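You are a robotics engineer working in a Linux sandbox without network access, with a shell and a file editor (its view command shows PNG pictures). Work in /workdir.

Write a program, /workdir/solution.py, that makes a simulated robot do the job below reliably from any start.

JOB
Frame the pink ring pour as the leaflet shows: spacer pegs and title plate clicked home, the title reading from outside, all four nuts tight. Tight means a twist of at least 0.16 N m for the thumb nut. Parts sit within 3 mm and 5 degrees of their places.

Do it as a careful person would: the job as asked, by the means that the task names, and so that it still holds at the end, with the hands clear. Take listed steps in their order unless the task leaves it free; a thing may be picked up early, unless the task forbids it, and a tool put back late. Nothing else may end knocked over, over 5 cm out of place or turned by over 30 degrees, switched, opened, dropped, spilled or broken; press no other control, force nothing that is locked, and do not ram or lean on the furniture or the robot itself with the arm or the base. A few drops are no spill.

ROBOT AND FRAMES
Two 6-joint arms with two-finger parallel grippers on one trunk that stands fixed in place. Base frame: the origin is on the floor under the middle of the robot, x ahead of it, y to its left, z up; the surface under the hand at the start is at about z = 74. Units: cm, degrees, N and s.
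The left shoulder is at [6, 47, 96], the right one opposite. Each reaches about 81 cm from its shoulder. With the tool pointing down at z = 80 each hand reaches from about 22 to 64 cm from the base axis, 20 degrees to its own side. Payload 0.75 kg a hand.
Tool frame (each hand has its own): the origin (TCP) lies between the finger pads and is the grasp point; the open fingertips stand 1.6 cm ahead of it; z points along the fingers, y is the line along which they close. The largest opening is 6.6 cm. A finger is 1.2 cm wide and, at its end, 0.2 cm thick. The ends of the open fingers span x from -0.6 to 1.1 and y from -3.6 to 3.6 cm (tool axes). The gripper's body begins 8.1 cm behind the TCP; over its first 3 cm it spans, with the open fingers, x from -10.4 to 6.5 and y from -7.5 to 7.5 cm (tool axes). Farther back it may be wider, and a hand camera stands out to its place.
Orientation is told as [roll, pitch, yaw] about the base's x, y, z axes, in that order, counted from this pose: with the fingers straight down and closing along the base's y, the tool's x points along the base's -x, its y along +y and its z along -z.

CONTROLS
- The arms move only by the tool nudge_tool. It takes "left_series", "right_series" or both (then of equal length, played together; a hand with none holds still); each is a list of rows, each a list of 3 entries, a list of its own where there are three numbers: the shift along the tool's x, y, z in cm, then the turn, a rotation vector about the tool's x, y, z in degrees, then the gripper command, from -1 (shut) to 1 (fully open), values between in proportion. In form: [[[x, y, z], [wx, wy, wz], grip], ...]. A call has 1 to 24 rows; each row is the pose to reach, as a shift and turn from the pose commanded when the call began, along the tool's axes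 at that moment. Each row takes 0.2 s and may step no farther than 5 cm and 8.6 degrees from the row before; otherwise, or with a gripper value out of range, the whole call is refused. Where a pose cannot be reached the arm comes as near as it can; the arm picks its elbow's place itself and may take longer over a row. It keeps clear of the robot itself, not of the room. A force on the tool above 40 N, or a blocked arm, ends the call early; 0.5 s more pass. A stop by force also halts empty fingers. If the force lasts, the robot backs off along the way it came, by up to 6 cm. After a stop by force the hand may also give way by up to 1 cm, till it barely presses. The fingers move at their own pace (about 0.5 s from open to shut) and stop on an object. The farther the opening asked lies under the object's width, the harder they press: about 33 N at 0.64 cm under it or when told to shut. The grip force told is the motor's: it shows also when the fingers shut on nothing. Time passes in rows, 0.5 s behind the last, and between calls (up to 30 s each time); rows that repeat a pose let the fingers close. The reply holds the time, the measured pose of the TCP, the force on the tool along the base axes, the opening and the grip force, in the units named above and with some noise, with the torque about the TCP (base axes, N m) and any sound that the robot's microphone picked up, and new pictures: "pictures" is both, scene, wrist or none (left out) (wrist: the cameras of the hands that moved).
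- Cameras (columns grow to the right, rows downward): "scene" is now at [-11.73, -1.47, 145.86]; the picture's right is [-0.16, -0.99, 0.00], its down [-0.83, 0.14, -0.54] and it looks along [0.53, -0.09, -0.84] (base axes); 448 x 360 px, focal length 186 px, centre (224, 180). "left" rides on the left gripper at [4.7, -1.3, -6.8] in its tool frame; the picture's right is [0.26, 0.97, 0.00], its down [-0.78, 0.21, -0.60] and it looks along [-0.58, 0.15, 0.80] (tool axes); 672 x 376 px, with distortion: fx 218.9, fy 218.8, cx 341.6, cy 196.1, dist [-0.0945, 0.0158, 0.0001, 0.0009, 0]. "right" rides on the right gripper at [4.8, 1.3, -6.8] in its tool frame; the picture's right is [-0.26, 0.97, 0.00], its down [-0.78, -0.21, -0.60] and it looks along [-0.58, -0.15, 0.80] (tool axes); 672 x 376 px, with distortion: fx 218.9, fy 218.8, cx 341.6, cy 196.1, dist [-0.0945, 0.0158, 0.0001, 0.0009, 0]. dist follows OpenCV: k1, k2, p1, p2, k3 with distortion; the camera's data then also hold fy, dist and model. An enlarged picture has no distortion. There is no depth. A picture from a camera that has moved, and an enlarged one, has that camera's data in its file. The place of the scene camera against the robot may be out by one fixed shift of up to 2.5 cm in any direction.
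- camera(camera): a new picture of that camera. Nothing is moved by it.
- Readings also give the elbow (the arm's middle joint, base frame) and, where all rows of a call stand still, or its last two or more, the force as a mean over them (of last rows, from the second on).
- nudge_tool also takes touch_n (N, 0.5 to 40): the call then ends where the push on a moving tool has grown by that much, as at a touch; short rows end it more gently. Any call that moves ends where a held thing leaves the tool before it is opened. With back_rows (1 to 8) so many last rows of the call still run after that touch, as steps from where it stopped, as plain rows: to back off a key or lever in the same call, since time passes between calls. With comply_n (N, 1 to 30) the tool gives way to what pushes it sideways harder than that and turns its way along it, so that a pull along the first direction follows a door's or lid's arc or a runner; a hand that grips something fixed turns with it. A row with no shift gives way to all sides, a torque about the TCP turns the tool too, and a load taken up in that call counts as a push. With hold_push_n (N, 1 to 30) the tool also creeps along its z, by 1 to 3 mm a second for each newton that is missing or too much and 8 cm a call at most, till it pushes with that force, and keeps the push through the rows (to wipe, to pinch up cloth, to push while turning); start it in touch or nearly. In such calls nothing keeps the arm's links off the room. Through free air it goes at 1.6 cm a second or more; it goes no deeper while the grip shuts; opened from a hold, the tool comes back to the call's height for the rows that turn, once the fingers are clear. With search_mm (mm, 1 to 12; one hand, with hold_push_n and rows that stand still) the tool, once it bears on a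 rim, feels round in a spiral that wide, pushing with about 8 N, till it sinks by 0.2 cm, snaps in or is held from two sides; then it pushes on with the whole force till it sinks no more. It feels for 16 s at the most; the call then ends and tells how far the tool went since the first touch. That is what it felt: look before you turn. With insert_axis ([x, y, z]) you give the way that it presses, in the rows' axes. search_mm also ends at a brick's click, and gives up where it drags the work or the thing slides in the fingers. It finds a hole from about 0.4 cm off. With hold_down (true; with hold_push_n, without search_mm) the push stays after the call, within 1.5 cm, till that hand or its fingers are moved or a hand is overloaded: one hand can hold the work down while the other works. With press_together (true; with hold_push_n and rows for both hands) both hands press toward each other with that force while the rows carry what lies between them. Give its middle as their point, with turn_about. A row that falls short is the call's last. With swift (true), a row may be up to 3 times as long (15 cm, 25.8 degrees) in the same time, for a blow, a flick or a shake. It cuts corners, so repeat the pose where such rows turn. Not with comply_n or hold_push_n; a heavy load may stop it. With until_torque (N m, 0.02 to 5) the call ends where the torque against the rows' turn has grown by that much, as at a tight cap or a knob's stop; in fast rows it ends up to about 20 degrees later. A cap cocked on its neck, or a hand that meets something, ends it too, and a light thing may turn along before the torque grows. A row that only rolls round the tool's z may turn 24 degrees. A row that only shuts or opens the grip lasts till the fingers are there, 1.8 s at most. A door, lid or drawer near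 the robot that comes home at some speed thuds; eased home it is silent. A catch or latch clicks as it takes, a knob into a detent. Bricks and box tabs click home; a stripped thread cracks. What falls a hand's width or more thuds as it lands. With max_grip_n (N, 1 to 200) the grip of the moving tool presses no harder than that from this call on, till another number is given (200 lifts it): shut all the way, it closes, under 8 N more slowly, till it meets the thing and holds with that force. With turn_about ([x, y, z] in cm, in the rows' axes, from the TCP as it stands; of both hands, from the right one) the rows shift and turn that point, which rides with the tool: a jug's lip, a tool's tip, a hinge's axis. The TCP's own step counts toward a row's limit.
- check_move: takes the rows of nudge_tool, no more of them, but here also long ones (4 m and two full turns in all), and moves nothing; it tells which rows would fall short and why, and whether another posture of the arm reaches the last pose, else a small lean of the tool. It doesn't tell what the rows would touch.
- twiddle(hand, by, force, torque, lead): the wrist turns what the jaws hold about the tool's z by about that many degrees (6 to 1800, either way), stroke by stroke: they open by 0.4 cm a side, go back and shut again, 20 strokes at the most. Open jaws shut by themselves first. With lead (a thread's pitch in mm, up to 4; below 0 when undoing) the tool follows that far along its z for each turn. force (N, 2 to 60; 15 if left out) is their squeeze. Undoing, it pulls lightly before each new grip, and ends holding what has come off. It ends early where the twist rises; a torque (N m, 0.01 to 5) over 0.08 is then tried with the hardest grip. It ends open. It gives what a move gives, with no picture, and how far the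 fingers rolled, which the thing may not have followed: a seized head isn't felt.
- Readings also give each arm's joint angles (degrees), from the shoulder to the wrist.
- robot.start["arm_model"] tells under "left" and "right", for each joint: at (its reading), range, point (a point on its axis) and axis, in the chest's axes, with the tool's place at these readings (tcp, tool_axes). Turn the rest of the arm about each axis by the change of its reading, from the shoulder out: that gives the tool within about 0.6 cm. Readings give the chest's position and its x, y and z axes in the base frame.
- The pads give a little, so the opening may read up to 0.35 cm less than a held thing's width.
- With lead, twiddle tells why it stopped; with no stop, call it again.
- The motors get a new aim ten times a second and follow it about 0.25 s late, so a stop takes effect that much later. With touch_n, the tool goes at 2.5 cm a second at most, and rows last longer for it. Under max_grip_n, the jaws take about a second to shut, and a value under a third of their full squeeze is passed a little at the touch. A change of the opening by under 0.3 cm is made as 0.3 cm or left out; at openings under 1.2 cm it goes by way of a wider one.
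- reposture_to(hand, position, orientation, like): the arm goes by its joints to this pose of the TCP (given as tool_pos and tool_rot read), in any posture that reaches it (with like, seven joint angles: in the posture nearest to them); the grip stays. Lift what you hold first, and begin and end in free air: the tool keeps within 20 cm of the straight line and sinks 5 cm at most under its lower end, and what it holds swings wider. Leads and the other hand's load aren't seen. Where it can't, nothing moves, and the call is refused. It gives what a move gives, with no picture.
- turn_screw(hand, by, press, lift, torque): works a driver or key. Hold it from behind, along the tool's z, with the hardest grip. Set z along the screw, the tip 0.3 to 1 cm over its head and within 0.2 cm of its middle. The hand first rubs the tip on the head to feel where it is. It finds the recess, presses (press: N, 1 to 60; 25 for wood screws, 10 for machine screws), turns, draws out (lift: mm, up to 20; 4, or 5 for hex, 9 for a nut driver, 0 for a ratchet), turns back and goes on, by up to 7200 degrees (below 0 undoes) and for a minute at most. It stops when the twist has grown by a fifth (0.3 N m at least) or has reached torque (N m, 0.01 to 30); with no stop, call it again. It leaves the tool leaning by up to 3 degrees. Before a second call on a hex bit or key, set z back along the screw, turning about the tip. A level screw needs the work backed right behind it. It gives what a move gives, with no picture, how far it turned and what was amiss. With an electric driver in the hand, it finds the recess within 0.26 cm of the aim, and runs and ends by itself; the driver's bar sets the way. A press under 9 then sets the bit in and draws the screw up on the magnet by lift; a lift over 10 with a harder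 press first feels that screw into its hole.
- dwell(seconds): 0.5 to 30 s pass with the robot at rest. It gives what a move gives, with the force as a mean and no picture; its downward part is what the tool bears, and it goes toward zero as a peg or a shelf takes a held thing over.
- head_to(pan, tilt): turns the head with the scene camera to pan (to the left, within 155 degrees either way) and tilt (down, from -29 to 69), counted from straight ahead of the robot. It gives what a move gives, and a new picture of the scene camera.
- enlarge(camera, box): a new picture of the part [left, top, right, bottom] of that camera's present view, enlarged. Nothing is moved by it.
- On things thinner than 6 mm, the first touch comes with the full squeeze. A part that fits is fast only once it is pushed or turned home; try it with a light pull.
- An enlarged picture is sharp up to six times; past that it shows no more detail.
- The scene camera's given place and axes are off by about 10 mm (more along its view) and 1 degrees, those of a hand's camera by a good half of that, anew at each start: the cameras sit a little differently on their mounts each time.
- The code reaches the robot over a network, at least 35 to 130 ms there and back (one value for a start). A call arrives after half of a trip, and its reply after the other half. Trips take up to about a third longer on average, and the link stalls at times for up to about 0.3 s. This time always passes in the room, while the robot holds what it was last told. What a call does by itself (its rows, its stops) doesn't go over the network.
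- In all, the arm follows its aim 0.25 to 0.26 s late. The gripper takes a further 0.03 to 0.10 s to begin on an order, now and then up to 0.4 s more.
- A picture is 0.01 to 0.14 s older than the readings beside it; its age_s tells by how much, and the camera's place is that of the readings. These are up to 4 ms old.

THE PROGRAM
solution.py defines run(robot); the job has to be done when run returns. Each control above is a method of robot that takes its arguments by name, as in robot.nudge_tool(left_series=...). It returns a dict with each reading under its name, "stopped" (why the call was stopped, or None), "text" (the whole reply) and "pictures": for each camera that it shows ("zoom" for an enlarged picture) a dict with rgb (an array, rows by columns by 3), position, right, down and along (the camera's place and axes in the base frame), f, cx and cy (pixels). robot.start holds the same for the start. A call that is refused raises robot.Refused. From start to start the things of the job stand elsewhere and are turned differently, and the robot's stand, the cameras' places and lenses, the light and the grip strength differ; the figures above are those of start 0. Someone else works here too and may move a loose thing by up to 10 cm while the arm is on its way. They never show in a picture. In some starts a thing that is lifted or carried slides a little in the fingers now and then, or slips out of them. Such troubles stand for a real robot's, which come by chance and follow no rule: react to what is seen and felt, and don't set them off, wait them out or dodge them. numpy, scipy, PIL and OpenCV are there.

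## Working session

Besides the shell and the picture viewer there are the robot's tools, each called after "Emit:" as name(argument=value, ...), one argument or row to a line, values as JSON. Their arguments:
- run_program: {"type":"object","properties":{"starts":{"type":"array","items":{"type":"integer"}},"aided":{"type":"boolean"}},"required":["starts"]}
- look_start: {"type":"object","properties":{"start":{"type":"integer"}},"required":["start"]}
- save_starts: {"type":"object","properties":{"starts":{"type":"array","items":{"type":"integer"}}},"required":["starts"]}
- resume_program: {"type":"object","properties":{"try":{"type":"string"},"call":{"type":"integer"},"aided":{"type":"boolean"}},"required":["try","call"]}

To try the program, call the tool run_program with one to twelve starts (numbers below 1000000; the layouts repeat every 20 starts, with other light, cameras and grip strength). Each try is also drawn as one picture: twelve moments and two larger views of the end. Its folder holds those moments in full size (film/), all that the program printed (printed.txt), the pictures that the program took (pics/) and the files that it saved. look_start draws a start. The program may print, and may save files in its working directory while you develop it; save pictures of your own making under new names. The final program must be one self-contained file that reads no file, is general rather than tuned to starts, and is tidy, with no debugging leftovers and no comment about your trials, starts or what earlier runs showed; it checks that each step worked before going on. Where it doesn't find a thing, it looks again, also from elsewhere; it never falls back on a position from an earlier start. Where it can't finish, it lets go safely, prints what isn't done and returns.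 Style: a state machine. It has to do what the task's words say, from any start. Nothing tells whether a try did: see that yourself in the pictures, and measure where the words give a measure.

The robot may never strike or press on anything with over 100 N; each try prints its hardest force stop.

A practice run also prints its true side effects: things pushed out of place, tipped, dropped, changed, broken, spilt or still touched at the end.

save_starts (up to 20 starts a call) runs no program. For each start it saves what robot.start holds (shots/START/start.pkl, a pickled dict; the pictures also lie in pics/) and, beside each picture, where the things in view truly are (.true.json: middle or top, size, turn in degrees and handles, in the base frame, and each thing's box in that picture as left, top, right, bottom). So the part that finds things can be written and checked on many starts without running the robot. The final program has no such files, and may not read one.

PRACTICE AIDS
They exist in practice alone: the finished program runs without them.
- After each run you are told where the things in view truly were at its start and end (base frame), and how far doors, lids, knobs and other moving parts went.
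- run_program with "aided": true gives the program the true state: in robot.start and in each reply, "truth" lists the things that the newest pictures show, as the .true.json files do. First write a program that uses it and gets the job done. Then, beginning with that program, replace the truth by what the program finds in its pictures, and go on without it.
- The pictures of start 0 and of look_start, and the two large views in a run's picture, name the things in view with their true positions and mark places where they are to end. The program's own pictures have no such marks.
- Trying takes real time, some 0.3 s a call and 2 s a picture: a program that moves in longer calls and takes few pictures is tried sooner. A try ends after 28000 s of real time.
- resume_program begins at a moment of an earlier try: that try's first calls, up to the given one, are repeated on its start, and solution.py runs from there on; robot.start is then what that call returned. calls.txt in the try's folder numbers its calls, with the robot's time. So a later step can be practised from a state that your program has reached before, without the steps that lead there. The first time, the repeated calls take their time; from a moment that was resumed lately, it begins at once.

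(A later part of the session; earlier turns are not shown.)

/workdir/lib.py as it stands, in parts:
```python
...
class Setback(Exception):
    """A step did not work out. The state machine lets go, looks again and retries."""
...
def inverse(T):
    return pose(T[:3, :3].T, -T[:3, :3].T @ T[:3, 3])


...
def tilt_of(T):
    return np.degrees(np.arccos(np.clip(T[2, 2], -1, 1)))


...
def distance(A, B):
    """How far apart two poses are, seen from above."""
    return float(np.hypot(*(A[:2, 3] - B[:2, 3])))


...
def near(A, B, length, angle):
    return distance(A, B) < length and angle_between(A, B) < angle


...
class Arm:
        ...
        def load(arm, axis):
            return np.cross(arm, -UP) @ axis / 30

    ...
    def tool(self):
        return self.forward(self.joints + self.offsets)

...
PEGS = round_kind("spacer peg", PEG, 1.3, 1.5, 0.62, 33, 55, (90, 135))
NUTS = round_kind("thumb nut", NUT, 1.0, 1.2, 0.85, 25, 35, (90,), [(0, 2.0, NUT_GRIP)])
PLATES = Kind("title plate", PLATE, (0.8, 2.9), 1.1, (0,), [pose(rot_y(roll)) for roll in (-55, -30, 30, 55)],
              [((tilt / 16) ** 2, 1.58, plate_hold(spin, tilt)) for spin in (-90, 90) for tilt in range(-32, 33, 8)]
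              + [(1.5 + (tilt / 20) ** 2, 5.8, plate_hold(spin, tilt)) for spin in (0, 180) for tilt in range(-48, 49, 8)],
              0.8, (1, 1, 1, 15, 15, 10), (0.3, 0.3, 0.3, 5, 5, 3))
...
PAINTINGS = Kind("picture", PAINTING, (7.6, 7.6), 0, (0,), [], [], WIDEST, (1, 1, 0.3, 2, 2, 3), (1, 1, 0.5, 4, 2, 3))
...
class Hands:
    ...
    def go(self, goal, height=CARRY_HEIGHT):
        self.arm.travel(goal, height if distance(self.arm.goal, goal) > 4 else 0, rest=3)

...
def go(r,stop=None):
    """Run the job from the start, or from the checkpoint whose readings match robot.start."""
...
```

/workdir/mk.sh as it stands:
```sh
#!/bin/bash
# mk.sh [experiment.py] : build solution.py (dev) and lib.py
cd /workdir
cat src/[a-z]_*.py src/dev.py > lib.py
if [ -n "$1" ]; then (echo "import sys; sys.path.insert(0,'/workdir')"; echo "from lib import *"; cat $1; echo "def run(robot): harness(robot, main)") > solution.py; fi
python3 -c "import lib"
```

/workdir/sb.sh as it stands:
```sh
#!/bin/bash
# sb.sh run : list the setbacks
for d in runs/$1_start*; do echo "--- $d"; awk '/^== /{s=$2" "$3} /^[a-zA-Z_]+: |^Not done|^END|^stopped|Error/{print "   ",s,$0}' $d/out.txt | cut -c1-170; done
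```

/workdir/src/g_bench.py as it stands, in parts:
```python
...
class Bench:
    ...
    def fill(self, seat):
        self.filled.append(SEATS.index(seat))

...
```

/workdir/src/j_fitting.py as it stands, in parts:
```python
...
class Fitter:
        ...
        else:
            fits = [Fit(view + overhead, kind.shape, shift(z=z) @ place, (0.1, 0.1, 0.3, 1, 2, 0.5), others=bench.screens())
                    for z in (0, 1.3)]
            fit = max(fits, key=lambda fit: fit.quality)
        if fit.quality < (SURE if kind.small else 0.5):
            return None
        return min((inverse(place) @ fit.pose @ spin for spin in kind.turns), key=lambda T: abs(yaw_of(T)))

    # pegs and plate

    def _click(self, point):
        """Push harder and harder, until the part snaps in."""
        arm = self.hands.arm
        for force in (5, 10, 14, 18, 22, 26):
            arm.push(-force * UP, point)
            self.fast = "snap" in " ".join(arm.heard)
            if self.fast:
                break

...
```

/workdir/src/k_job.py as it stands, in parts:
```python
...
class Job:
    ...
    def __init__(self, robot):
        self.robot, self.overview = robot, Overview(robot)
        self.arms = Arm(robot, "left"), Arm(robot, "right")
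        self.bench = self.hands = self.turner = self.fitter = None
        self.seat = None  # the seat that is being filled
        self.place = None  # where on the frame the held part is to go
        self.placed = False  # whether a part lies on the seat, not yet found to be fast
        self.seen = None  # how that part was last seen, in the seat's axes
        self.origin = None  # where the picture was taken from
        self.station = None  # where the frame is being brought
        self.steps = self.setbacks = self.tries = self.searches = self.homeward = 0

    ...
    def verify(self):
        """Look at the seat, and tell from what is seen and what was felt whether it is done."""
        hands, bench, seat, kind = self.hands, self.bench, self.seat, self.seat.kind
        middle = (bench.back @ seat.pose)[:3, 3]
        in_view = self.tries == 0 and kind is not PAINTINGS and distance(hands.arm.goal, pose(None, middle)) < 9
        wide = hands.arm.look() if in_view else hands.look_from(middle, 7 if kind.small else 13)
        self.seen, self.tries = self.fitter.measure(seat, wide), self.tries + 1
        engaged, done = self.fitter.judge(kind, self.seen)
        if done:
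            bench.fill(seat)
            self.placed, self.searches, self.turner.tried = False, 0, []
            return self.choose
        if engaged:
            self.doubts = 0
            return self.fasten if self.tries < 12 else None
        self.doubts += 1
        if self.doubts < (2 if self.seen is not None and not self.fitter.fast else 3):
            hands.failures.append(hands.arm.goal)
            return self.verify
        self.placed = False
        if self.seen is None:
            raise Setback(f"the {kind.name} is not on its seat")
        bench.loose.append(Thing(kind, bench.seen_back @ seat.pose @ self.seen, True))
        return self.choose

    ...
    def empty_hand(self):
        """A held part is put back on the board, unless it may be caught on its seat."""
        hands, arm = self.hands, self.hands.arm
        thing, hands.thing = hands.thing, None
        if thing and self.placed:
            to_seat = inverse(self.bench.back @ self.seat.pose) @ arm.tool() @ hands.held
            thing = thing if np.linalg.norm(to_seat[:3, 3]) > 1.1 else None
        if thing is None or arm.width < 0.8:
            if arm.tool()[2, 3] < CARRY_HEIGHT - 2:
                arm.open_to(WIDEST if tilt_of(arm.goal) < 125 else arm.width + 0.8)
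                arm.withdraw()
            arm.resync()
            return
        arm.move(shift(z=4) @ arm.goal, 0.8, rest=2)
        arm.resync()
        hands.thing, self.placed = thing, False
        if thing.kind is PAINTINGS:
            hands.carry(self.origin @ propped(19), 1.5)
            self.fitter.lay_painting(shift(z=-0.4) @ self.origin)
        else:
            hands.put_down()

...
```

```bash
cd /workdir; python3 - <<'EOF'
def sub(path, old, new):
    s=open(path).read(); assert s.count(old)==1, (path, old, s.count(old)); open(path,'w').write(s.replace(old,new))
sub('src/j_fitting.py', '''    # pegs and plate

''', '''    def judge(self, kind, seen):
        """Whether a part that was measured is caught on its seat, so that it can be made fast, and whether it is done."""
        if seen is None:
            return False, False
        off, height, tilt = distance(seen, np.eye(4)), seen[2, 3], tilt_of(seen)
        if not kind.small:
            return kind is PAINTINGS, off < 0.3 and height < 0.4 and (kind is not PAINTINGS or near(seen, np.eye(4), 1, 2.5))
        most_off, most_tilt = {PEGS: (0.3, 8), PLATES: (0.5, 15), NUTS: (1.1, 15)}[kind]
        caught = off < most_off and tilt < most_tilt and -0.4 < height < 1.2
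        return caught, caught and self.fast and height < 0.28

    # pegs and plate

''')
sub('src/k_job.py', '''        engaged, done = self.fitter.judge(kind, self.seen)
        if done:
            bench.fill(seat)
            self.placed, self.searches, self.turner.tried = False, 0, []
            return self.choose
        if engaged:
            self.doubts = 0
            return self.fasten if self.tries < 12 else None
        self.doubts += 1
        if self.doubts < (2 if self.seen is not None and not self.fitter.fast else 3):
            hands.failures.append(hands.arm.goal)
            return self.verify
        self.placed = False
        if self.seen is None:
            raise Setback(f"the {kind.name} is not on its seat")
''', '''        caught, done = self.fitter.judge(kind, self.seen)
        self.doubts = 0 if caught else self.doubts + 1
        if done:
            bench.fill(seat)
            self.placed, self.searches, self.doubts, self.turner.tried = False, 0, 0, []
            return self.choose
        if caught and self.tries < 12:
            return self.fasten
        if not caught and self.doubts < (3 if self.seen is None else 2):
            hands.failures.append(hands.arm.goal)
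            return self.verify
        self.placed, self.doubts = False, 0
        if self.seen is None:
            raise Setback(f"the {kind.name} is not on its seat")
        if kind is PAINTINGS or kind is NUTS and caught and self.seen[2, 3] < 0.6:
            return None
''')
sub('src/k_job.py', '''self.tries = self.searches = self.homeward = 0''', '''self.tries = self.doubts = self.searches = self.homeward = 0''')
sub('src/k_job.py', '''        if thing and self.placed:
            to_seat = inverse(self.bench.back @ self.seat.pose) @ arm.tool() @ hands.held
            thing = thing if np.linalg.norm(to_seat[:3, 3]) > 1.1 else None
''', '''        if thing and self.placed:
            away = np.linalg.norm((inverse(self.bench.back @ self.seat.pose) @ arm.tool() @ hands.held)[:3, 3])
            thing, self.placed = thing if away > 1.1 else None, away < 4
''')
sub('src/k_job.py', "        hands.thing, self.placed = thing, False\n", "        hands.thing, self.placed = thing, False\n")
EOF
sed -n 1,200p twin.py | head -150
```

```text
"""Kinematic stand-in for the robot, with perfect vision: checks the logic only."""
import lib, sys, io, contextlib, pickle, collections
from lib import *
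NOW['draw']=False
class Twin:
    class Refused(Exception): pass
    def __init__(s,start):
        s.start=pickle.load(open('shots/%d/start.pkl'%start,'rb')); s.n=0; s.t=0; s.job=None
        s.T={a:pose(Rotation.from_euler('xyz',s.start[a+'_tool_rot'],degrees=True).as_matrix()@TOOL_DOWN,s.start[a+'_tool_pos']) for a in('left','right')}
        s.w={'left':6.6,'right':6.6}; s.pics=s.start['pictures']; s.worst=99; s.turned=0
    def reply(s,**k):
        s.n+=1; r={'text':'heard: snap','stopped':None}
        for a in s.job.arms:
            q=a.backward(s.T[a.name]); T=a.forward(q+a._sag(q)-FRICTION*a.play-a.brace)
            r[a.name+'_tool_pos']=T[:3,3]; r[a.name+'_tool_rot']=Rotation.from_matrix(T[:3,:3]@TOOL_DOWN).as_euler('xyz',degrees=True)
            r[a.name+'_width']=s.w[a.name]; r[a.name+'_contact_force']=[0,0,0]
        r.update(k); return r
    def nudge_tool(s,until_torque=None,**k):
        (key,rows),=k.items(); a=key[:-7]; assert 1<=len(rows)<=24
        last=np.eye(4); arm=s.job.arms[a=='right']; stopped=None
        for i,(p,w,g) in enumerate(rows):
            D=twist(np.r_[p,w]); d=twist_of(inverse(last)@D); last=D
            assert np.linalg.norm(d[:3])<=5 and (np.linalg.norm(d[3:])<=8.6 or np.linalg.norm(d[:5])<1e-6 and abs(d[5])<=24),d
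            q=arm.backward(s.T[a]@D); m=min((q-LIMITS[:,0]).min(),(LIMITS[:,1]-q).min())
            if m<s.worst: s.worst=m; s.where=(s.job.state_name,a,q.round())
            if until_torque:
                s.turned+=d[5]
                if s.turned>2000+20*(until_torque>0.15): stopped='torque'; s.turned*=until_torque<0.15; break
        s.T[a]=s.T[a]@D; s.t+=0.2*(i+1)+0.65
        if stopped: q=arm.backward(s.T[a]); s.T[a]=arm.forward(q)
        s.w[a]=max((g+1)*3.3,1.75 if s.job.state_name=='take_painting' or s.job.hands.thing else 0)
        return s.reply(stopped=stopped)
    def reposture_to(s,hand,position,orientation,like):
        s.T[hand]=pose(Rotation.from_euler('xyz',orientation,degrees=True).as_matrix()@TOOL_DOWN,position); s.t+=1.2; return s.reply()
    def camera(s,camera):
        p=dict(s.pics[camera]); r=s.reply(); s.t+=.2
        if camera!='scene':
            C=pose(Rotation.from_euler('xyz',r[camera+'_tool_rot'],degrees=True).as_matrix()@TOOL_DOWN,r[camera+'_tool_pos'])@MOUNTS[camera]
            p.update(position=C[:3,3],right=C[:3,0],down=C[:3,1],along=C[:3,2])
        return dict(r,pictures={camera:p,'zoom':p})
    def enlarge(s,camera,box): return s.camera(camera)
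class FakeFit:
    def __init__(s,pictures,shape,guess,*a,**k): s.pose,s.quality,s.count,s.outlines=guess,0.9,500,[]
lib.Fit=FakeFit; lib.slide_to_edges=lambda p,s,g,*a,**k:g; lib.examine=lambda t,*a,**k:FakeFit(0,0,t.pose); lib.checkpoint=lambda job,tag:print('==',job.robot.n,'%.0f'%job.robot.t,tag)
Hands.shut_on=lambda h,w,n:(h.arm.open_to(0),h.arm.robot.w.__setitem__(h.arm.name,w))
Bench.survey=lambda b:None; Bench._find_board=lambda b:None
_measure=Fitter.measure
def measure(f,seat,wide):
    T=_measure(f,seat,wide); return shift(z=0.55*(seat.kind is NUTS and not f.fast))@T
Fitter.measure=measure
def build(start):
    r=Twin(start); job=r.job=Job(r); job.state_name='x'
    ts=json.load(open('shots/%d/pics/000_scene.true.json'%start))['things']; by=lambda n:[t for t in ts if t['name']==n]
    fb=by('frame back')[0]; back=flat(*fb['centre'][:2],75.7,wrap(fb['yaw']+90,90)); job.overview.wide=Picture(r.start['pictures']['scene'])
    b=job.bench=Bench(job.overview,back,back); wb=by('framing work board')[0]; b.board=flat(*wb['centre'][:2],74.6,wrap(wb['yaw']+90,90))@shift(1.75)
    for t in ts:
        x,y,_=t['centre']; lo,hi=t['foot_top_z']; n=t['name']
        if n=='spacer peg': b.loose.append(Thing(PEGS,flat(x,y,hi-1.1)))
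        if n=='thumb nut': b.loose.append(Thing(NUTS,flat(x,y,hi)))
        if n=='title plate': b.loose.append(Thing(PLATES,flat(x,y,lo+1.1,t['yaw']+90)))
        if n=='pink ring pour': b.loose.append(Thing(PAINTINGS,flat(x,y,lo,wrap(t['yaw']+90,90))))
        if 'rail' in n: b.loose.append(Thing(DRILLED_RAILS if 'dri' in n else UPPER_RAILS if t['tilt']>90 else LOWER_RAILS,flat(x,y,lo,t['yaw'])))
    job.hands=Hands(job.arms,b); job.turner,job.fitter=Turner(job.hands),Fitter(job.hands)
    for a in job.arms: a.resync(); a.park()
    return r,job
if __name__=='__main__':
    for start in map(int,sys.argv[1:]):
        r,job=build(start); t=time.process_time(); NOW['stop']=lambda j,n:j.setbacks>5 or j.steps>200
        with open('v/twin%d.txt'%start,'w') as f, contextlib.redirect_stdout(f):
            try: job.run(job.choose)
            except Stop: pass
        L=open('v/twin%d.txt'%start).read().split('\n'); c=collections.Counter(l.split()[3] for l in L if l.startswith('=='))
        print(start,'filled',len(job.bench.filled),'setb',job.setbacks,'t %.0f calls %d cpu %.0f'%(r.t,r.n,time.process_time()-t),'skew',job.fitter.skew,'worst %.1f'%r.worst,r.where,{k:c[k] for k in('relay','turn_frame','make_room','take','fasten')},[l for l in L if l and not l.startswith((' ','=='))][:4],flush=True)
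```

```bash
cd /workdir; cat > x1.py <<'EOF'
def main(r): go(r, stop=lambda job, name: job.setbacks > 12 or r.t > 2900)
EOF
./mk.sh x1.py && (timeout 500 python3 twin.py 0 1 2 3 5 & timeout 500 python3 twin.py 9 14 18 6 10; wait)
```

```text
0 filled 14 setb 0 t 1251 calls 804 cpu 21 skew 10 worst 7.1 ('take', 'right', array([ 49.,  14., 111.,  -0.,  53., 163.])) {'relay': 2, 'turn_frame': 5, 'make_room': 4, 'take': 15, 'fasten': 4} ['The picture is framed.']
1 filled 14 setb 0 t 1247 calls 803 cpu 18 skew 0 worst 6.1 ('insert', 'right', array([ 60.,  61.,  40.,   7.,  68., -32.])) {'relay': 0, 'turn_frame': 5, 'make_room': 4, 'take': 13, 'fasten': 4} ['The picture is framed.']
2 filled 14 setb 0 t 1241 calls 800 cpu 19 skew 0 worst 5.5 ('insert', 'left', array([48., 62., 46., -1., 49.,  3.])) {'relay': 1, 'turn_frame': 6, 'make_room': 3, 'take': 14, 'fasten': 4} ['The picture is framed.']
9 filled 12 setb 0 t 1410 calls 855 cpu 81 skew 0 worst 5.5 ('insert', 'left', array([48., 62., 46., -1., 49.,  3.])) {'relay': 0, 'turn_frame': 4, 'make_room': 4, 'take': 11, 'fasten': 3} ['Not done: thumb nut, title plate.']
3 filled 14 setb 0 t 1222 calls 785 cpu 19 skew 0 worst 5.5 ('insert', 'left', array([48., 62., 46., -1., 49.,  3.])) {'relay': 0, 'turn_frame': 6, 'make_room': 3, 'take': 13, 'fasten': 4} ['The picture is framed.']
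14 filled 14 setb 0 t 1342 calls 884 cpu 28 skew 0 worst 5.9 ('insert', 'right', array([  55.,   61.,   44.,   -8.,   73., -108.])) {'relay': 0, 'turn_frame': 7, 'make_room': 5, 'take': 13, 'fasten': 4} ['The picture is framed.']
5 filled 14 setb 0 t 1274 calls 828 cpu 19 skew 0 worst 4.8 ('insert', 'left', array([43., 62., 47.,  2., 39., -3.])) {'relay': 0, 'turn_frame': 7, 'make_room': 4, 'take': 13, 'fasten': 4} ['The picture is framed.']
18 filled 12 setb 0 t 1401 calls 846 cpu 75 skew 0 worst 5.9 ('insert', 'right', array([ 54.,  61.,  40.,   8.,  68., -38.])) {'relay': 0, 'turn_frame': 4, 'make_room': 3, 'take': 11, 'fasten': 3} ['Not done: thumb nut, title plate.']
6 filled 14 setb 0 t 1299 calls 843 cpu 20 skew 15 worst 7.5 ('insert', 'right', array([40., 60., 50.,  3., 47., -6.])) {'relay': 2, 'turn_frame': 6, 'make_room': 4, 'take': 15, 'fasten': 4} ['The picture is framed.']
10 filled 14 setb 0 t 1204 calls 782 cpu 18 skew 10 worst 7.0 ('take', 'right', array([66., 60., 45., -7., 58., 23.])) {'relay': 1, 'turn_frame': 5, 'make_room': 4, 'take': 14, 'fasten': 4} ['The picture is framed.']
```

```bash
cd /workdir; python3 -c "
import json
for s in range(20):
    ts=json.load(open('shots/%d/pics/000_scene.true.json'%s))['things']; print(s,sum(t['name']=='thumb nut' for t in ts),end='; ')
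"; echo; grep "==" v/twin9.txt | tail -32 | awk '{printf "%s ",$4}'
```

```text
0 4; 1 4; 2 4; 3 4; 4 4; 5 4; 6 4; 7 4; 8 4; 9 3; 10 4; 11 4; 12 4; 13 4; 14 4; 15 2; 16 4; 17 3; 18 3; 19 4; 
verify fasten verify choose search choose make_room turn_frame choose take insert verify fasten verify choose search choose take insert verify fasten verify choose search choose search choose search choose search choose search 
```

Emit:
run_program(
  starts=[23,27,28,31,32,33,36,39,42,45,55,58],
)

```text
start 23: the program ran to its end; ended at 1584 s after 991 calls; force stops 0; side effects: none; picture: runs/036_start23/film.png
truly, at the start (base frame, cm): frame back middle [46.8, -6.0, 77.0], turned -90.0 degrees; pink ring pour middle [49.8, 17.5, 77.9], turned -90.0 degrees; drilled rail middle [48.8, -33.2, 76.0], turned -180.0 degrees; plain rail middle [48.8, -22.0, 76.0], turned -180.0 degrees; plain rail middle [48.8, -27.6, 76.0], turned -180.0 degrees; plain rail middle [48.8, -38.8, 76.0], turned -180.0 degrees; spacer peg middle [39.3, 18.7, 75.8], turned -109.0 degrees; spacer peg middle [30.3, 13.8, 75.9], turned -114.0 degrees; spacer peg middle [32.6, 7.8, 75.9], turned -77.0 degrees; spacer peg middle [50.2, 29.1, 75.9], turned 11.0 degrees; thumb nut middle [29.0, -34.2, 75.2], turned -9.0 degrees; thumb nut middle [33.4, -32.2, 75.2], turned 48.0 degrees; thumb nut middle [31.6, -14.8, 75.2], turned -71.0 degrees; thumb nut middle [41.6, -45.2, 74.6], turned 5.0 degrees; title plate middle [30.5, -9.3, 75.2], turned 102.0 degrees; framing work board middle [45.0, -6.0, 75.5], turned -90.0 degrees
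truly, at the end (base frame, cm): frame back middle [47.1, -6.4, 77.0], turned -91.0 degrees; pink ring pour middle [47.1, -6.3, 77.4], turned -91.0 degrees; drilled rail middle [37.2, -6.2, 77.1], turned -91.0 degrees; plain rail middle [56.9, -6.4, 77.1], turned -91.0 degrees; plain rail middle [47.1, 3.5, 77.1], turned -1.0 degrees; plain rail middle [47.0, -16.1, 77.1], turned -1.0 degrees; thumb nut middle [56.7, -16.3, 79.1], turned 171.0 degrees; thumb nut middle [37.4, 3.6, 79.1], turned -158.0 degrees; thumb nut middle [37.1, -16.0, 79.1], turned -98.0 degrees; thumb nut middle [57.0, 3.3, 79.1], turned 121.0 degrees; title plate middle [37.2, -6.2, 78.5], turned -91.0 degrees
END steps 88 setbacks 0 t 1584 filled 14

start 27: the program ran to its end; ended at 2057 s after 1266 calls; force stops 0; side effects: none; picture: runs/036_start27/film.png
truly, at the start (base frame, cm): frame back middle [46.8, -6.0, 77.0], turned -90.0 degrees; pink ring pour middle [49.8, 17.5, 77.9], turned -90.0 degrees; drilled rail middle [48.7, -33.2, 76.0], turned 180.0 degrees; plain rail middle [48.7, -22.0, 76.0], turned 180.0 degrees; plain rail middle [48.7, -27.6, 76.0], turned 180.0 degrees; plain rail middle [48.7, -38.8, 76.0], turned 180.0 degrees; spacer peg middle [37.0, 32.6, 75.3], turned 84.0 degrees; spacer peg middle [29.6, 21.4, 75.9], turned -159.0 degrees; spacer peg middle [30.3, 0.4, 75.9], turned -15.0 degrees; spacer peg middle [32.2, 10.7, 75.9], turned 14.0 degrees; thumb nut middle [32.3, -12.6, 75.2], turned 80.0 degrees; thumb nut middle [32.2, -37.8, 75.2], turned -38.0 degrees; thumb nut middle [41.1, -45.0, 74.9], turned 106.0 degrees; thumb nut middle [30.1, -42.4, 75.2], turned 100.0 degrees; title plate middle [32.0, -28.9, 75.1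], turned -153.0 degrees; framing work board middle [45.0, -6.0, 75.5], turned -90.0 degrees
truly, at the end (base frame, cm): frame back middle [48.6, -6.6, 77.0], turned -98.0 degrees; pink ring pour middle [48.6, -6.5, 77.4], turned -98.0 degrees; drilled rail middle [38.9, -5.1, 77.1], turned -98.0 degrees; plain rail middle [58.3, -8.0, 77.1], turned -98.0 degrees; plain rail middle [50.0, 3.1, 77.1], turned -9.0 degrees; plain rail middle [47.2, -16.3, 77.1], turned -8.0 degrees; thumb nut middle [59.7, 1.7, 79.1], turned -90.0 degrees; thumb nut middle [37.5, -14.9, 79.1], turned -143.0 degrees; thumb nut middle [40.3, 4.5, 79.1], turned 3.0 degrees; thumb nut middle [56.9, -17.7, 79.1], turned 163.0 degrees; title plate middle [38.9, -5.1, 78.5], turned -98.0 degrees
END steps 108 setbacks 2 t 2057 filled 14

start 28: the program ran to its end; ended at 1700 s after 1088 calls; force stops 0; side effects: none; picture: runs/036_start28/film.png
truly, at the start (base frame, cm): frame back middle [46.8, 4.0, 77.0], turned -90.0 degrees; pink ring pour middle [49.8, 27.5, 77.9], turned -90.0 degrees; drilled rail middle [48.8, -23.2, 76.0], turned 180.0 degrees; plain rail middle [48.8, -12.0, 76.0], turned 180.0 degrees; plain rail middle [48.8, -17.6, 76.0], turned 180.0 degrees; plain rail middle [48.8, -28.8, 76.0], turned -180.0 degrees; spacer peg middle [38.8, 40.3, 75.9], turned 105.0 degrees; spacer peg middle [29.3, 35.3, 75.9], turned -41.0 degrees; spacer peg middle [33.0, 42.8, 75.3], turned 115.0 degrees; spacer peg middle [32.2, 28.5, 75.9], turned -66.0 degrees; thumb nut middle [31.4, -6.6, 75.2], turned -82.0 degrees; thumb nut middle [40.1, -35.0, 74.9], turned -1.0 degrees; thumb nut middle [30.7, -34.9, 74.9], turned 126.0 degrees; thumb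 nut middle [29.5, -26.8, 75.2], turned 148.0 degrees; title plate middle [31.3, 11.2, 75.1], turned 88.0 degrees; framing work board middle [45.0, 4.0, 75.5], turned -90.0 degrees
truly, at the end (base frame, cm): frame back middle [46.6, 3.7, 77.0], turned -91.0 degrees; pink ring pour middle [46.6, 3.7, 77.4], turned -91.0 degrees; drilled rail middle [36.7, 3.8, 77.1], turned -91.0 degrees; plain rail middle [56.4, 3.5, 77.1], turned -91.0 degrees; plain rail middle [46.6, 13.5, 77.1], turned -1.0 degrees; plain rail middle [46.4, -6.2, 77.1], turned -1.0 degrees; thumb nut middle [56.5, 13.4, 79.1], turned 81.0 degrees; thumb nut middle [36.7, -6.0, 79.1], turned 25.0 degrees; thumb nut middle [56.3, -6.2, 79.1], turned -51.0 degrees; thumb nut middle [36.9, 13.6, 79.1], turned 98.0 degrees; title plate middle [36.7, 3.8, 78.5], turned -91.0 degrees
END steps 89 setbacks 0 t 1700 filled 14

start 31: the program ran to its end; ended at 1715 s after 1086 calls; force stops 0; side effects: none; picture: runs/036_start31/film.png
truly, at the start (base frame, cm): frame back middle [46.8, 4.0, 77.0], turned -90.0 degrees; pink ring pour middle [49.7, 27.5, 77.9], turned -90.0 degrees; drilled rail middle [48.8, -23.2, 76.0], turned -180.0 degrees; plain rail middle [48.8, -12.0, 76.0], turned -180.0 degrees; plain rail middle [48.8, -17.6, 76.0], turned -180.0 degrees; plain rail middle [48.8, -28.8, 76.0], turned -180.0 degrees; spacer peg middle [38.0, 17.4, 75.9], turned -4.0 degrees; spacer peg middle [31.8, 29.8, 75.9], turned -76.0 degrees; spacer peg middle [30.1, 38.7, 75.9], turned -39.0 degrees; spacer peg middle [28.9, 0.2, 75.9], turned -83.0 degrees; thumb nut middle [29.6, -12.0, 75.2], turned 67.0 degrees; thumb nut middle [29.6, -21.9, 75.2], turned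 17.0 degrees; thumb nut middle [33.8, -20.5, 75.2], turned -129.0 degrees; thumb nut middle [29.9, -31.0, 75.2], turned -167.0 degrees; title plate middle [31.7, 12.0, 75.1], turned 52.0 degrees; framing work board middle [45.0, 4.0, 75.5], turned -90.0 degrees
truly, at the end (base frame, cm): frame back middle [47.3, 4.2, 77.0], turned -95.0 degrees; pink ring pour middle [47.3, 4.2, 77.4], turned -96.0 degrees; drilled rail middle [37.5, 5.1, 77.1], turned -95.0 degrees; plain rail middle [57.1, 3.2, 77.1], turned -95.0 degrees; plain rail middle [48.2, 13.9, 77.1], turned -6.0 degrees; plain rail middle [46.5, -5.6, 77.1], turned -6.0 degrees; thumb nut middle [38.5, 14.8, 79.1], turned 7.0 degrees; thumb nut middle [36.7, -4.7, 79.1], turned -110.0 degrees; thumb nut middle [58.0, 13.0, 79.1], turned 31.0 degrees; thumb nut middle [56.2, -6.5, 79.1], turned -78.0 degrees; title plate middle [37.5, 5.1, 78.5], turned -95.0 degrees
END steps 92 setbacks 2 t 1715 filled 14

start 32: the program ran to its end; ended at 1607 s after 999 calls; force stops 0; side effects: none; picture: runs/036_start32/film.png
truly, at the start (base frame, cm): frame back middle [46.0, 3.0, 77.0], turned -91.0 degrees; pink ring pour middle [49.3, 26.4, 77.9], turned -91.0 degrees; drilled rail middle [47.7, -24.2, 76.0], turned 179.0 degrees; plain rail middle [47.8, -13.0, 76.0], turned 179.0 degrees; plain rail middle [47.7, -18.6, 76.0], turned 179.0 degrees; plain rail middle [47.6, -29.8, 76.0], turned 179.0 degrees; spacer peg middle [38.3, 38.2, 75.9], turned 156.0 degrees; spacer peg middle [32.1, 36.1, 75.9], turned 124.0 degrees; spacer peg middle [30.2, 18.7, 75.9], turned -155.0 degrees; spacer peg middle [29.8, 26.0, 75.9], turned 171.0 degrees; thumb nut middle [28.2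, -18.6, 75.2], turned 13.0 degrees; thumb nut middle [33.3, -35.3, 75.0], turned 138.0 degrees; thumb nut middle [28.2, -26.6, 75.2], turned -135.0 degrees; thumb nut middle [32.0, -17.9, 75.2], turned 179.0 degrees; title plate middle [27.8, 3.7, 75.1], turned 91.0 degrees; framing work board middle [44.2, 3.0, 75.5], turned -91.0 degrees
truly, at the end (base frame, cm): frame back middle [46.4, 3.2, 77.0], turned -88.0 degrees; pink ring pour middle [46.4, 3.3, 77.4], turned -88.0 degrees; drilled rail middle [36.6, 3.0, 77.1], turned -88.0 degrees; plain rail middle [56.2, 3.5, 77.1], turned -88.0 degrees; plain rail middle [46.1, 13.1, 77.1], turned 2.0 degrees; plain rail middle [46.6, -6.5, 77.1], turned 2.0 degrees; thumb nut middle [36.3, 12.7, 79.1], turned 161.0 degrees; thumb nut middle [36.9, -6.9, 79.1], turned -80.0 degrees; thumb nut middle [55.8, 13.3, 79.1], turned 21.0 degrees; title plate middle [36.6, 3.0, 78.5], turned -88.0 degrees
END steps 83 setbacks 0 t 1607 filled 14

start 33: the program ran to its end; ended at 1640 s after 1027 calls; force stops 0; side effects: none; picture: runs/036_start33/film.png
truly, at the start (base frame, cm): frame back middle [46.8, -11.0, 77.0], turned -90.0 degrees; pink ring pour middle [49.8, 12.5, 77.9], turned -90.0 degrees; drilled rail middle [43.8, -37.0, 76.0], turned -180.0 degrees; plain rail middle [48.7, -27.0, 76.0], turned -180.0 degrees; plain rail middle [48.7, -32.6, 76.0], turned -180.0 degrees; plain rail middle [48.7, -43.8, 76.0], turned -180.0 degrees; spacer peg middle [44.8, 24.4, 75.9], turned 30.0 degrees; spacer peg middle [32.7, 28.2, 75.3], turned -152.0 degrees; spacer peg middle [30.6, 11.8, 75.9], turned -145.0 degrees; spacer peg middle [29.9, 17.1, 75.9], turned -178.0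 degrees; thumb nut middle [30.9, -24.0, 75.2], turned 10.0 degrees; thumb nut middle [34.7, -47.7, 75.2], turned 175.0 degrees; thumb nut middle [29.3, -14.5, 75.2], turned -48.0 degrees; thumb nut middle [29.3, -39.8, 75.2], turned 180.0 degrees; title plate middle [31.0, 0.5, 75.1], turned 71.0 degrees; framing work board middle [45.0, -11.0, 75.5], turned -90.0 degrees
truly, at the end (base frame, cm): frame back middle [46.4, -10.8, 77.0], turned -90.0 degrees; pink ring pour middle [46.4, -10.8, 77.4], turned -89.0 degrees; drilled rail middle [36.6, -10.8, 77.1], turned -90.0 degrees; plain rail middle [56.2, -10.7, 77.1], turned -90.0 degrees; plain rail middle [46.4, -1.0, 77.1], turned 0.0 degrees; plain rail middle [46.4, -20.6, 77.1], turned 0.0 degrees; spacer peg middle [42.2, -6.6, 76.3], turned 62.0 degrees; spacer peg middle [50.7, -6.6, 76.3], turned 102.0 degrees; spacer peg middle [42.2, -15.1, 76.3], turned -116.0 degrees; spacer peg middle [50.7, -15.0, 76.3], turned 146.0 degrees; thumb nut middle [36.6, -1.0, 79.1], turned -16.0 degrees; thumb nut middle [56.2, -1.0, 79.1], turned 130.0 degrees; thumb nut middle [36.7, -20.6, 79.1], turned 54.0 degrees; title plate middle [36.6, -10.8, 78.5], turned -90.0 degrees
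END steps 93 setbacks 1 t 1640 filled 14

start 36: the program ran to its end; ended at 1666 s after 1044 calls; force stops 0; side effects: none; picture: runs/036_start36/film.png
truly, at the start (base frame, cm): frame back middle [46.8, -6.0, 77.0], turned -90.0 degrees; pink ring pour middle [49.7, 17.5, 77.9], turned -90.0 degrees; drilled rail middle [48.8, -33.2, 76.0], turned -180.0 degrees; plain rail middle [48.8, -22.0, 76.0], turned -180.0 degrees; plain rail middle [48.8, -27.6, 76.0], turned -180.0 degrees; plain rail middle [48.8, -38.8, 76.0], turned -180.0 degrees; spacer peg middle [29.8, 24.4, 75.9], turned 159.0 degrees; spacer peg middle [32.9, 19.6, 75.9], turned -130.0 degrees; spacer peg middle [48.5, 29.7, 75.9], turned 84.0 degrees; spacer peg middle [40.0, 31.4, 75.9], turned -90.0 degrees; thumb nut middle [30.9, -21.8, 75.2], turned 9.0 degrees; thumb nut middle [37.9, -45.3, 74.6], turned -53.0 degrees; thumb nut middle [31.7, -1.6, 75.2], turned 54.0 degrees; thumb nut middle [35.1, -23.8, 75.2], turned -56.0 degrees; title plate middle [31.9, 11.0, 75.1], turned -88.0 degrees; framing work board middle [45.0, -6.0, 75.5], turned -90.0 degrees
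truly, at the end (base frame, cm): frame back middle [46.4, -5.7, 77.0], turned -90.0 degrees; pink ring pour middle [46.3, -5.7, 77.4], turned -89.0 degrees; drilled rail middle [36.5, -5.8, 77.1], turned -90.0 degrees; plain rail middle [56.2, -5.6, 77.1], turned -89.0 degrees; plain rail middle [46.3, 4.1, 77.1], turned 0.0 degrees; plain rail middle [46.5, -15.5, 77.1], turned -180.0 degrees; thumb nut middle [56.3, -15.4, 79.1], turned 157.0 degrees; thumb nut middle [36.5, 4.0, 79.1], turned -120.0 degrees; thumb nut middle [36.7, -15.6, 79.1], turned -75.0 degrees; thumb nut middle [56.1, 4.2, 79.1], turned 109.0 degrees; title plate middle [36.5, -5.8, 78.5], turned -90.0 degrees
END steps 94 setbacks 1 t 1666 filled 14

start 39: the program ran to its end; ended at 1794 s after 1128 calls; force stops 0; side effects: none; picture: runs/036_start39/film.png
truly, at the start (base frame, cm): frame back middle [46.8, 4.0, 77.0], turned -90.0 degrees; pink ring pour middle [49.8, 27.5, 77.9], turned -90.0 degrees; drilled rail middle [48.7, -23.2, 76.0], turned 180.0 degrees; plain rail middle [48.7, -12.0, 76.0], turned 180.0 degrees; plain rail middle [48.7, -17.6, 76.0], turned 180.0 degrees; plain rail middle [48.7, -28.8, 76.0], turned 180.0 degrees; spacer peg middle [29.1, 28.2, 75.9], turned 17.0 degrees; spacer peg middle [32.0, 17.2, 75.9], turned -144.0 degrees; spacer peg middle [40.8, 40.9, 75.9], turned -153.0 degrees; spacer peg middle [29.6, 22.1, 75.9], turned -176.0 degrees; thumb nut middle [29.4, -25.5, 75.2], turned -3.0 degrees; thumb nut middle [37.1, -35.0, 74.9], turned 104.0 degrees; thumb nut middle [29.3, -33.2, 75.2], turned 124.0 degrees; thumb nut middle [31.5, -17.5, 75.2], turned 77.0 degrees; title plate middle [29.1, -3.9,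 75.1], turned -78.0 degrees; framing work board middle [45.0, 4.0, 75.5], turned -90.0 degrees
truly, at the end (base frame, cm): frame back middle [47.8, 4.7, 77.0], turned -95.0 degrees; pink ring pour middle [47.8, 4.7, 77.4], turned -96.0 degrees; drilled rail middle [38.0, 5.5, 77.1], turned -95.0 degrees; plain rail middle [57.6, 3.8, 77.1], turned -95.0 degrees; plain rail middle [48.6, 14.5, 77.1], turned -5.0 degrees; plain rail middle [47.1, -5.1, 77.1], turned -5.0 degrees; thumb nut middle [38.9, 15.3, 79.1], turned -41.0 degrees; thumb nut middle [37.2, -4.2, 79.1], turned 140.0 degrees; thumb nut middle [56.8, -5.8, 79.1], turned -144.0 degrees; thumb nut middle [58.4, 13.7, 79.1], turned -106.0 degrees; title plate middle [38.0, 5.5, 78.5], turned -95.0 degrees
END steps 103 setbacks 3 t 1794 filled 14

start 42: the program ran to its end; ended at 1761 s after 1073 calls; force stops 0; side effects: none; picture: runs/036_start42/film.png
truly, at the start (base frame, cm): frame back middle [46.8, -6.0, 77.0], turned -90.0 degrees; pink ring pour middle [49.8, 17.5, 77.9], turned -90.0 degrees; drilled rail middle [48.8, -33.2, 76.0], turned -180.0 degrees; plain rail middle [48.8, -22.0, 76.0], turned -180.0 degrees; plain rail middle [48.8, -27.6, 76.0], turned -180.0 degrees; plain rail middle [48.8, -38.8, 76.0], turned -180.0 degrees; spacer peg middle [30.8, 6.7, 75.9], turned -129.0 degrees; spacer peg middle [42.0, 32.3, 75.3], turned 30.0 degrees; spacer peg middle [30.8, 16.7, 75.9], turned 145.0 degrees; spacer peg middle [34.4, 21.7, 75.8], turned -53.0 degrees; thumb nut middle [30.0, -20.0, 75.2], turned 71.0 degrees; thumb nut middle [46.1, -45.3, 74.6], turned -128.0 degrees; thumb nut middle [31.7, -13.2, 75.2], turned -54.0 degrees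; thumb nut middle [31.0, -45.3, 74.6], turned 6.0 degrees; title plate middle [30.5, -1.7, 75.1], turned -98.0 degrees; framing work board middle [45.0, -6.0, 75.5], turned -90.0 degrees
truly, at the end (base frame, cm): frame back middle [47.3, -5.9, 77.0], turned -88.0 degrees; pink ring pour middle [47.3, -5.9, 77.4], turned -88.0 degrees; drilled rail middle [37.4, -6.1, 77.1], turned -88.0 degrees; plain rail middle [57.1, -5.7, 77.1], turned -88.0 degrees; plain rail middle [47.0, 3.9, 77.1], turned 1.0 degrees; plain rail middle [47.6, -15.7, 77.1], turned 1.0 degrees; thumb nut middle [37.2, 3.6, 79.1], turned 71.0 degrees; thumb nut middle [56.8, 4.2, 79.1], turned -23.0 degrees; thumb nut middle [37.8, -16.0, 79.1], turned -95.0 degrees; title plate middle [37.4, -6.1, 78.5], turned -88.0 degrees
END steps 91 setbacks 1 t 1761 filled 14

start 45: the program ran to its end; ended at 1850 s after 1186 calls; force stops 0; side effects: none; picture: runs/036_start45/film.png
truly, at the start (base frame, cm): frame back middle [51.8, 4.0, 77.0], turned -90.0 degrees; pink ring pour middle [54.7, 27.5, 77.9], turned -90.0 degrees; drilled rail middle [53.8, -23.2, 76.0], turned -180.0 degrees; plain rail middle [53.8, -12.0, 76.0], turned -180.0 degrees; plain rail middle [53.8, -17.6, 76.0], turned -180.0 degrees; plain rail middle [53.8, -28.8, 76.0], turned -180.0 degrees; spacer peg middle [42.1, 17.2, 75.8], turned -171.0 degrees; spacer peg middle [41.8, 42.8, 75.3], turned 107.0 degrees; spacer peg middle [35.6, 24.7, 75.9], turned 68.0 degrees; spacer peg middle [35.9, 11.1, 75.9], turned 2.0 degrees; thumb nut middle [35.6, 17.9, 75.2], turned -115.0 degrees; thumb nut middle [34.8, -11.2, 75.2], turned 118.0 degrees; thumb nut middle [61.6, -32.5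, 75.2], turned -85.0 degrees; thumb nut middle [35.9, -4.7, 75.2], turned -34.0 degrees; title plate middle [41.9, 24.7, 75.7], turned -5.0 degrees; framing work board middle [50.0, 4.0, 75.5], turned -90.0 degrees
truly, at the end (base frame, cm): frame back middle [51.4, 4.1, 77.0], turned -92.0 degrees; pink ring pour middle [51.4, 4.0, 77.4], turned -92.0 degrees; drilled rail middle [41.7, 4.5, 77.1], turned 88.0 degrees; plain rail middle [61.2, 3.7, 77.1], turned -92.0 degrees; plain rail middle [51.8, 14.0, 77.1], turned -2.0 degrees; plain rail middle [51.1, -5.7, 77.1], turned -2.0 degrees; thumb nut middle [60.9, -6.0, 79.1], turned -2.0 degrees; thumb nut middle [61.6, 13.5, 79.1], turned -100.0 degrees; thumb nut middle [41.3, -5.3, 79.1], turned -69.0 degrees; thumb nut middle [42.0, 14.2, 79.1], turned -85.0 degrees; title plate middle [41.7, 4.5, 78.5], turned -92.0 degrees
END steps 129 setbacks 12 t 1850 filled 14

start 55: the program ran to its end; ended at 1665 s after 1112 calls; force stops 0; side effects: none; picture: runs/036_start55/film.png
truly, at the start (base frame, cm): frame back middle [51.8, 4.0, 77.0], turned -90.0 degrees; pink ring pour middle [54.7, 27.5, 77.9], turned -90.0 degrees; drilled rail middle [53.8, -23.2, 76.0], turned -180.0 degrees; plain rail middle [53.8, -12.0, 76.0], turned -180.0 degrees; plain rail middle [53.8, -17.6, 76.0], turned -180.0 degrees; plain rail middle [53.8, -28.8, 76.0], turned -180.0 degrees; spacer peg middle [37.0, 34.1, 75.9], turned 31.0 degrees; spacer peg middle [54.8, 38.6, 75.9], turned -73.0 degrees; spacer peg middle [39.0, 23.6, 75.9], turned 133.0 degrees; spacer peg middle [41.3, 42.7, 75.3], turned 160.0 degrees; thumb nut middle [34.0, -8.7, 75.2], turned -7.0 degrees; thumb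 nut middle [51.7, -32.6, 75.2], turned 157.0 degrees; thumb nut middle [38.8, -17.2, 75.2], turned 170.0 degrees; thumb nut middle [55.5, -33.0, 75.2], turned -8.0 degrees; title plate middle [35.7, 7.5, 75.5], turned -63.0 degrees; framing work board middle [50.0, 4.0, 75.5], turned -90.0 degrees
truly, at the end (base frame, cm): frame back middle [52.6, 4.9, 77.0], turned -96.0 degrees; pink ring pour middle [52.7, 4.9, 77.4], turned -97.0 degrees; drilled rail middle [42.8, 6.0, 77.1], turned -96.0 degrees; plain rail middle [62.3, 3.7, 77.1], turned -96.0 degrees; plain rail middle [53.7, 14.7, 77.1], turned -7.0 degrees; plain rail middle [51.6, -4.9, 77.1], turned -6.0 degrees; thumb nut middle [44.0, 15.7, 79.1], turned -39.0 degrees; thumb nut middle [63.4, 13.6, 79.1], turned -19.0 degrees; thumb nut middle [61.3, -5.9, 79.1], turned -103.0 degrees; thumb nut middle [41.8, -3.8, 79.1], turned -124.0 degrees; title plate middle [42.8, 6.0, 78.5], turned -97.0 degrees
END steps 89 setbacks 0 t 1665 filled 14

start 58: the program ran to its end; ended at 1777 s after 1139 calls; force stops 1, the hardest at 40 N; side effects: none; picture: runs/036_start58/film.png
truly, at the start (base frame, cm): frame back middle [51.8, 9.0, 77.0], turned -90.0 degrees; pink ring pour middle [54.7, 32.5, 77.9], turned -90.0 degrees; drilled rail middle [53.8, -18.2, 76.0], turned -180.0 degrees; plain rail middle [53.8, -7.0, 76.0], turned -180.0 degrees; plain rail middle [53.8, -12.6, 76.0], turned -180.0 degrees; plain rail middle [53.8, -23.8, 76.0], turned -180.0 degrees; spacer peg middle [38.7, 42.3, 75.9], turned -145.0 degrees; spacer peg middle [37.4, 30.9, 75.9], turned -13.0 degrees; spacer peg middle [38.6, 48.2, 75.2], turned -156.0 degrees; spacer peg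 middle [45.5, 43.1, 75.9], turned -81.0 degrees; thumb nut middle [38.5, -8.8, 75.2], turned -169.0 degrees; thumb nut middle [37.2, 3.2, 75.2], turned -4.0 degrees; thumb nut middle [49.7, -30.4, 74.6], turned 46.0 degrees; thumb nut middle [41.9, -27.7, 75.2], turned 46.0 degrees; title plate middle [35.1, 11.4, 75.1], turned -118.0 degrees; framing work board middle [50.0, 9.0, 75.5], turned -90.0 degrees
truly, at the end (base frame, cm): frame back middle [52.1, 9.9, 77.0], turned -87.0 degrees; pink ring pour middle [52.1, 9.9, 77.4], turned -87.0 degrees; drilled rail middle [42.2, 9.5, 77.1], turned -87.0 degrees; plain rail middle [61.9, 10.5, 77.1], turned -87.0 degrees; plain rail middle [51.5, 19.8, 77.1], turned 3.0 degrees; plain rail middle [52.6, 0.2, 77.1], turned 3.0 degrees; thumb nut middle [42.8, -0.4, 79.1], turned -92.0 degrees; thumb nut middle [62.4, 0.7, 79.1], turned 98.0 degrees; thumb nut middle [61.4, 20.2, 79.1], turned 170.0 degrees; thumb nut middle [41.8, 19.2, 79.1], turned -31.0 degrees; title plate middle [42.2, 9.5, 78.5], turned -87.0 degrees
END steps 106 setbacks 4 t 1777 filled 14
```

```bash
cd /workdir; rm -rf src_v4; cp -r src src_v4; cp lib.py lib36.py; ./sb.sh 036; cat runs/036_start23/printed.txt | tail -5; ls runs/036_start23 | grep -v "^f_\|^ck_"
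```

```text
--- runs/036_start23
    #987 1577s END steps 88 setbacks 0 t 1584 filled 14
--- runs/036_start27
    #146 220s relay: the fingers missed the spacer peg
    #1124 1848s insert: the title plate does not go in
    #1262 2050s END steps 108 setbacks 2 t 2057 filled 14
--- runs/036_start28
    #1084 1692s END steps 89 setbacks 0 t 1700 filled 14
--- runs/036_start31
    #0 0s prepare: the frame back is not to be seen
    #7 9s prepare: the frame back is not to be seen
    #1082 1706s END steps 92 setbacks 2 t 1715 filled 14
--- runs/036_start32
    #995 1598s END steps 83 setbacks 0 t 1607 filled 14
--- runs/036_start33
    #118 187s take: the fingers missed the spacer peg
    #1023 1633s END steps 93 setbacks 1 t 1640 filled 14
--- runs/036_start36
    #179 255s take: the spacer peg is not where it was seen
    #1040 1659s END steps 94 setbacks 1 t 1666 filled 14
--- runs/036_start39
    #268 434s verify: the drilled rail is not on its seat
    #278 446s take: the drilled rail is not where it was seen
    #286 458s take: the drilled rail is not where it was seen
    #1124 1786s END steps 103 setbacks 3 t 1794 filled 14
--- runs/036_start42
    #576 945s insert: the right arm was stopped: stopped in row 11 (right hand): the held thing left the tool; the commanded pose is now the measured one
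    #1069 1752s END steps 91 setbacks 1 t 1761 filled 14
--- runs/036_start45
    #182 278s fasten: no hand reaches the title plate on the frame
    #189 286s fasten: no hand reaches the title plate on the frame
    #196 295s fasten: no hand reaches the title plate on the frame
    #203 303s fasten: no hand reaches the title plate on the frame
    #210 311s fasten: no hand reaches the title plate on the frame
    #217 318s fasten: no hand reaches the title plate on the frame
    #224 326s fasten: no hand reaches the title plate on the frame
    #231 333s fasten: no hand reaches the title plate on the frame
    #238 340s fasten: no hand reaches the title plate on the frame
    #245 347s fasten: no hand reaches the title plate on the frame
    #252 354s fasten: no hand reaches the title plate on the frame
    #336 487s take: the drilled rail is not where it was seen
    #1182 1842s END steps 129 setbacks 12 t 1850 filled 14
--- runs/036_start55
    #1108 1657s END steps 89 setbacks 0 t 1665 filled 14
--- runs/036_start58
    #54 90s take: the fingers missed the spacer peg
    #162 249s take: the spacer peg is not where it was seen
    #173 268s take: the fingers do not get down round the spacer peg
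    #184 287s recover: the left arm was stopped: stopped in row 1 (left hand): the force on the tool passed its limit at 40 N (the readings are from after the stop); the 
    #1135 1768s END steps 106 setbacks 4 t 1777 filled 14
END steps 88 setbacks 0 t 1584 filled 14
calls.txt
film
film.png
log.pkl
out.txt
pics
printed.txt
solution.py
```

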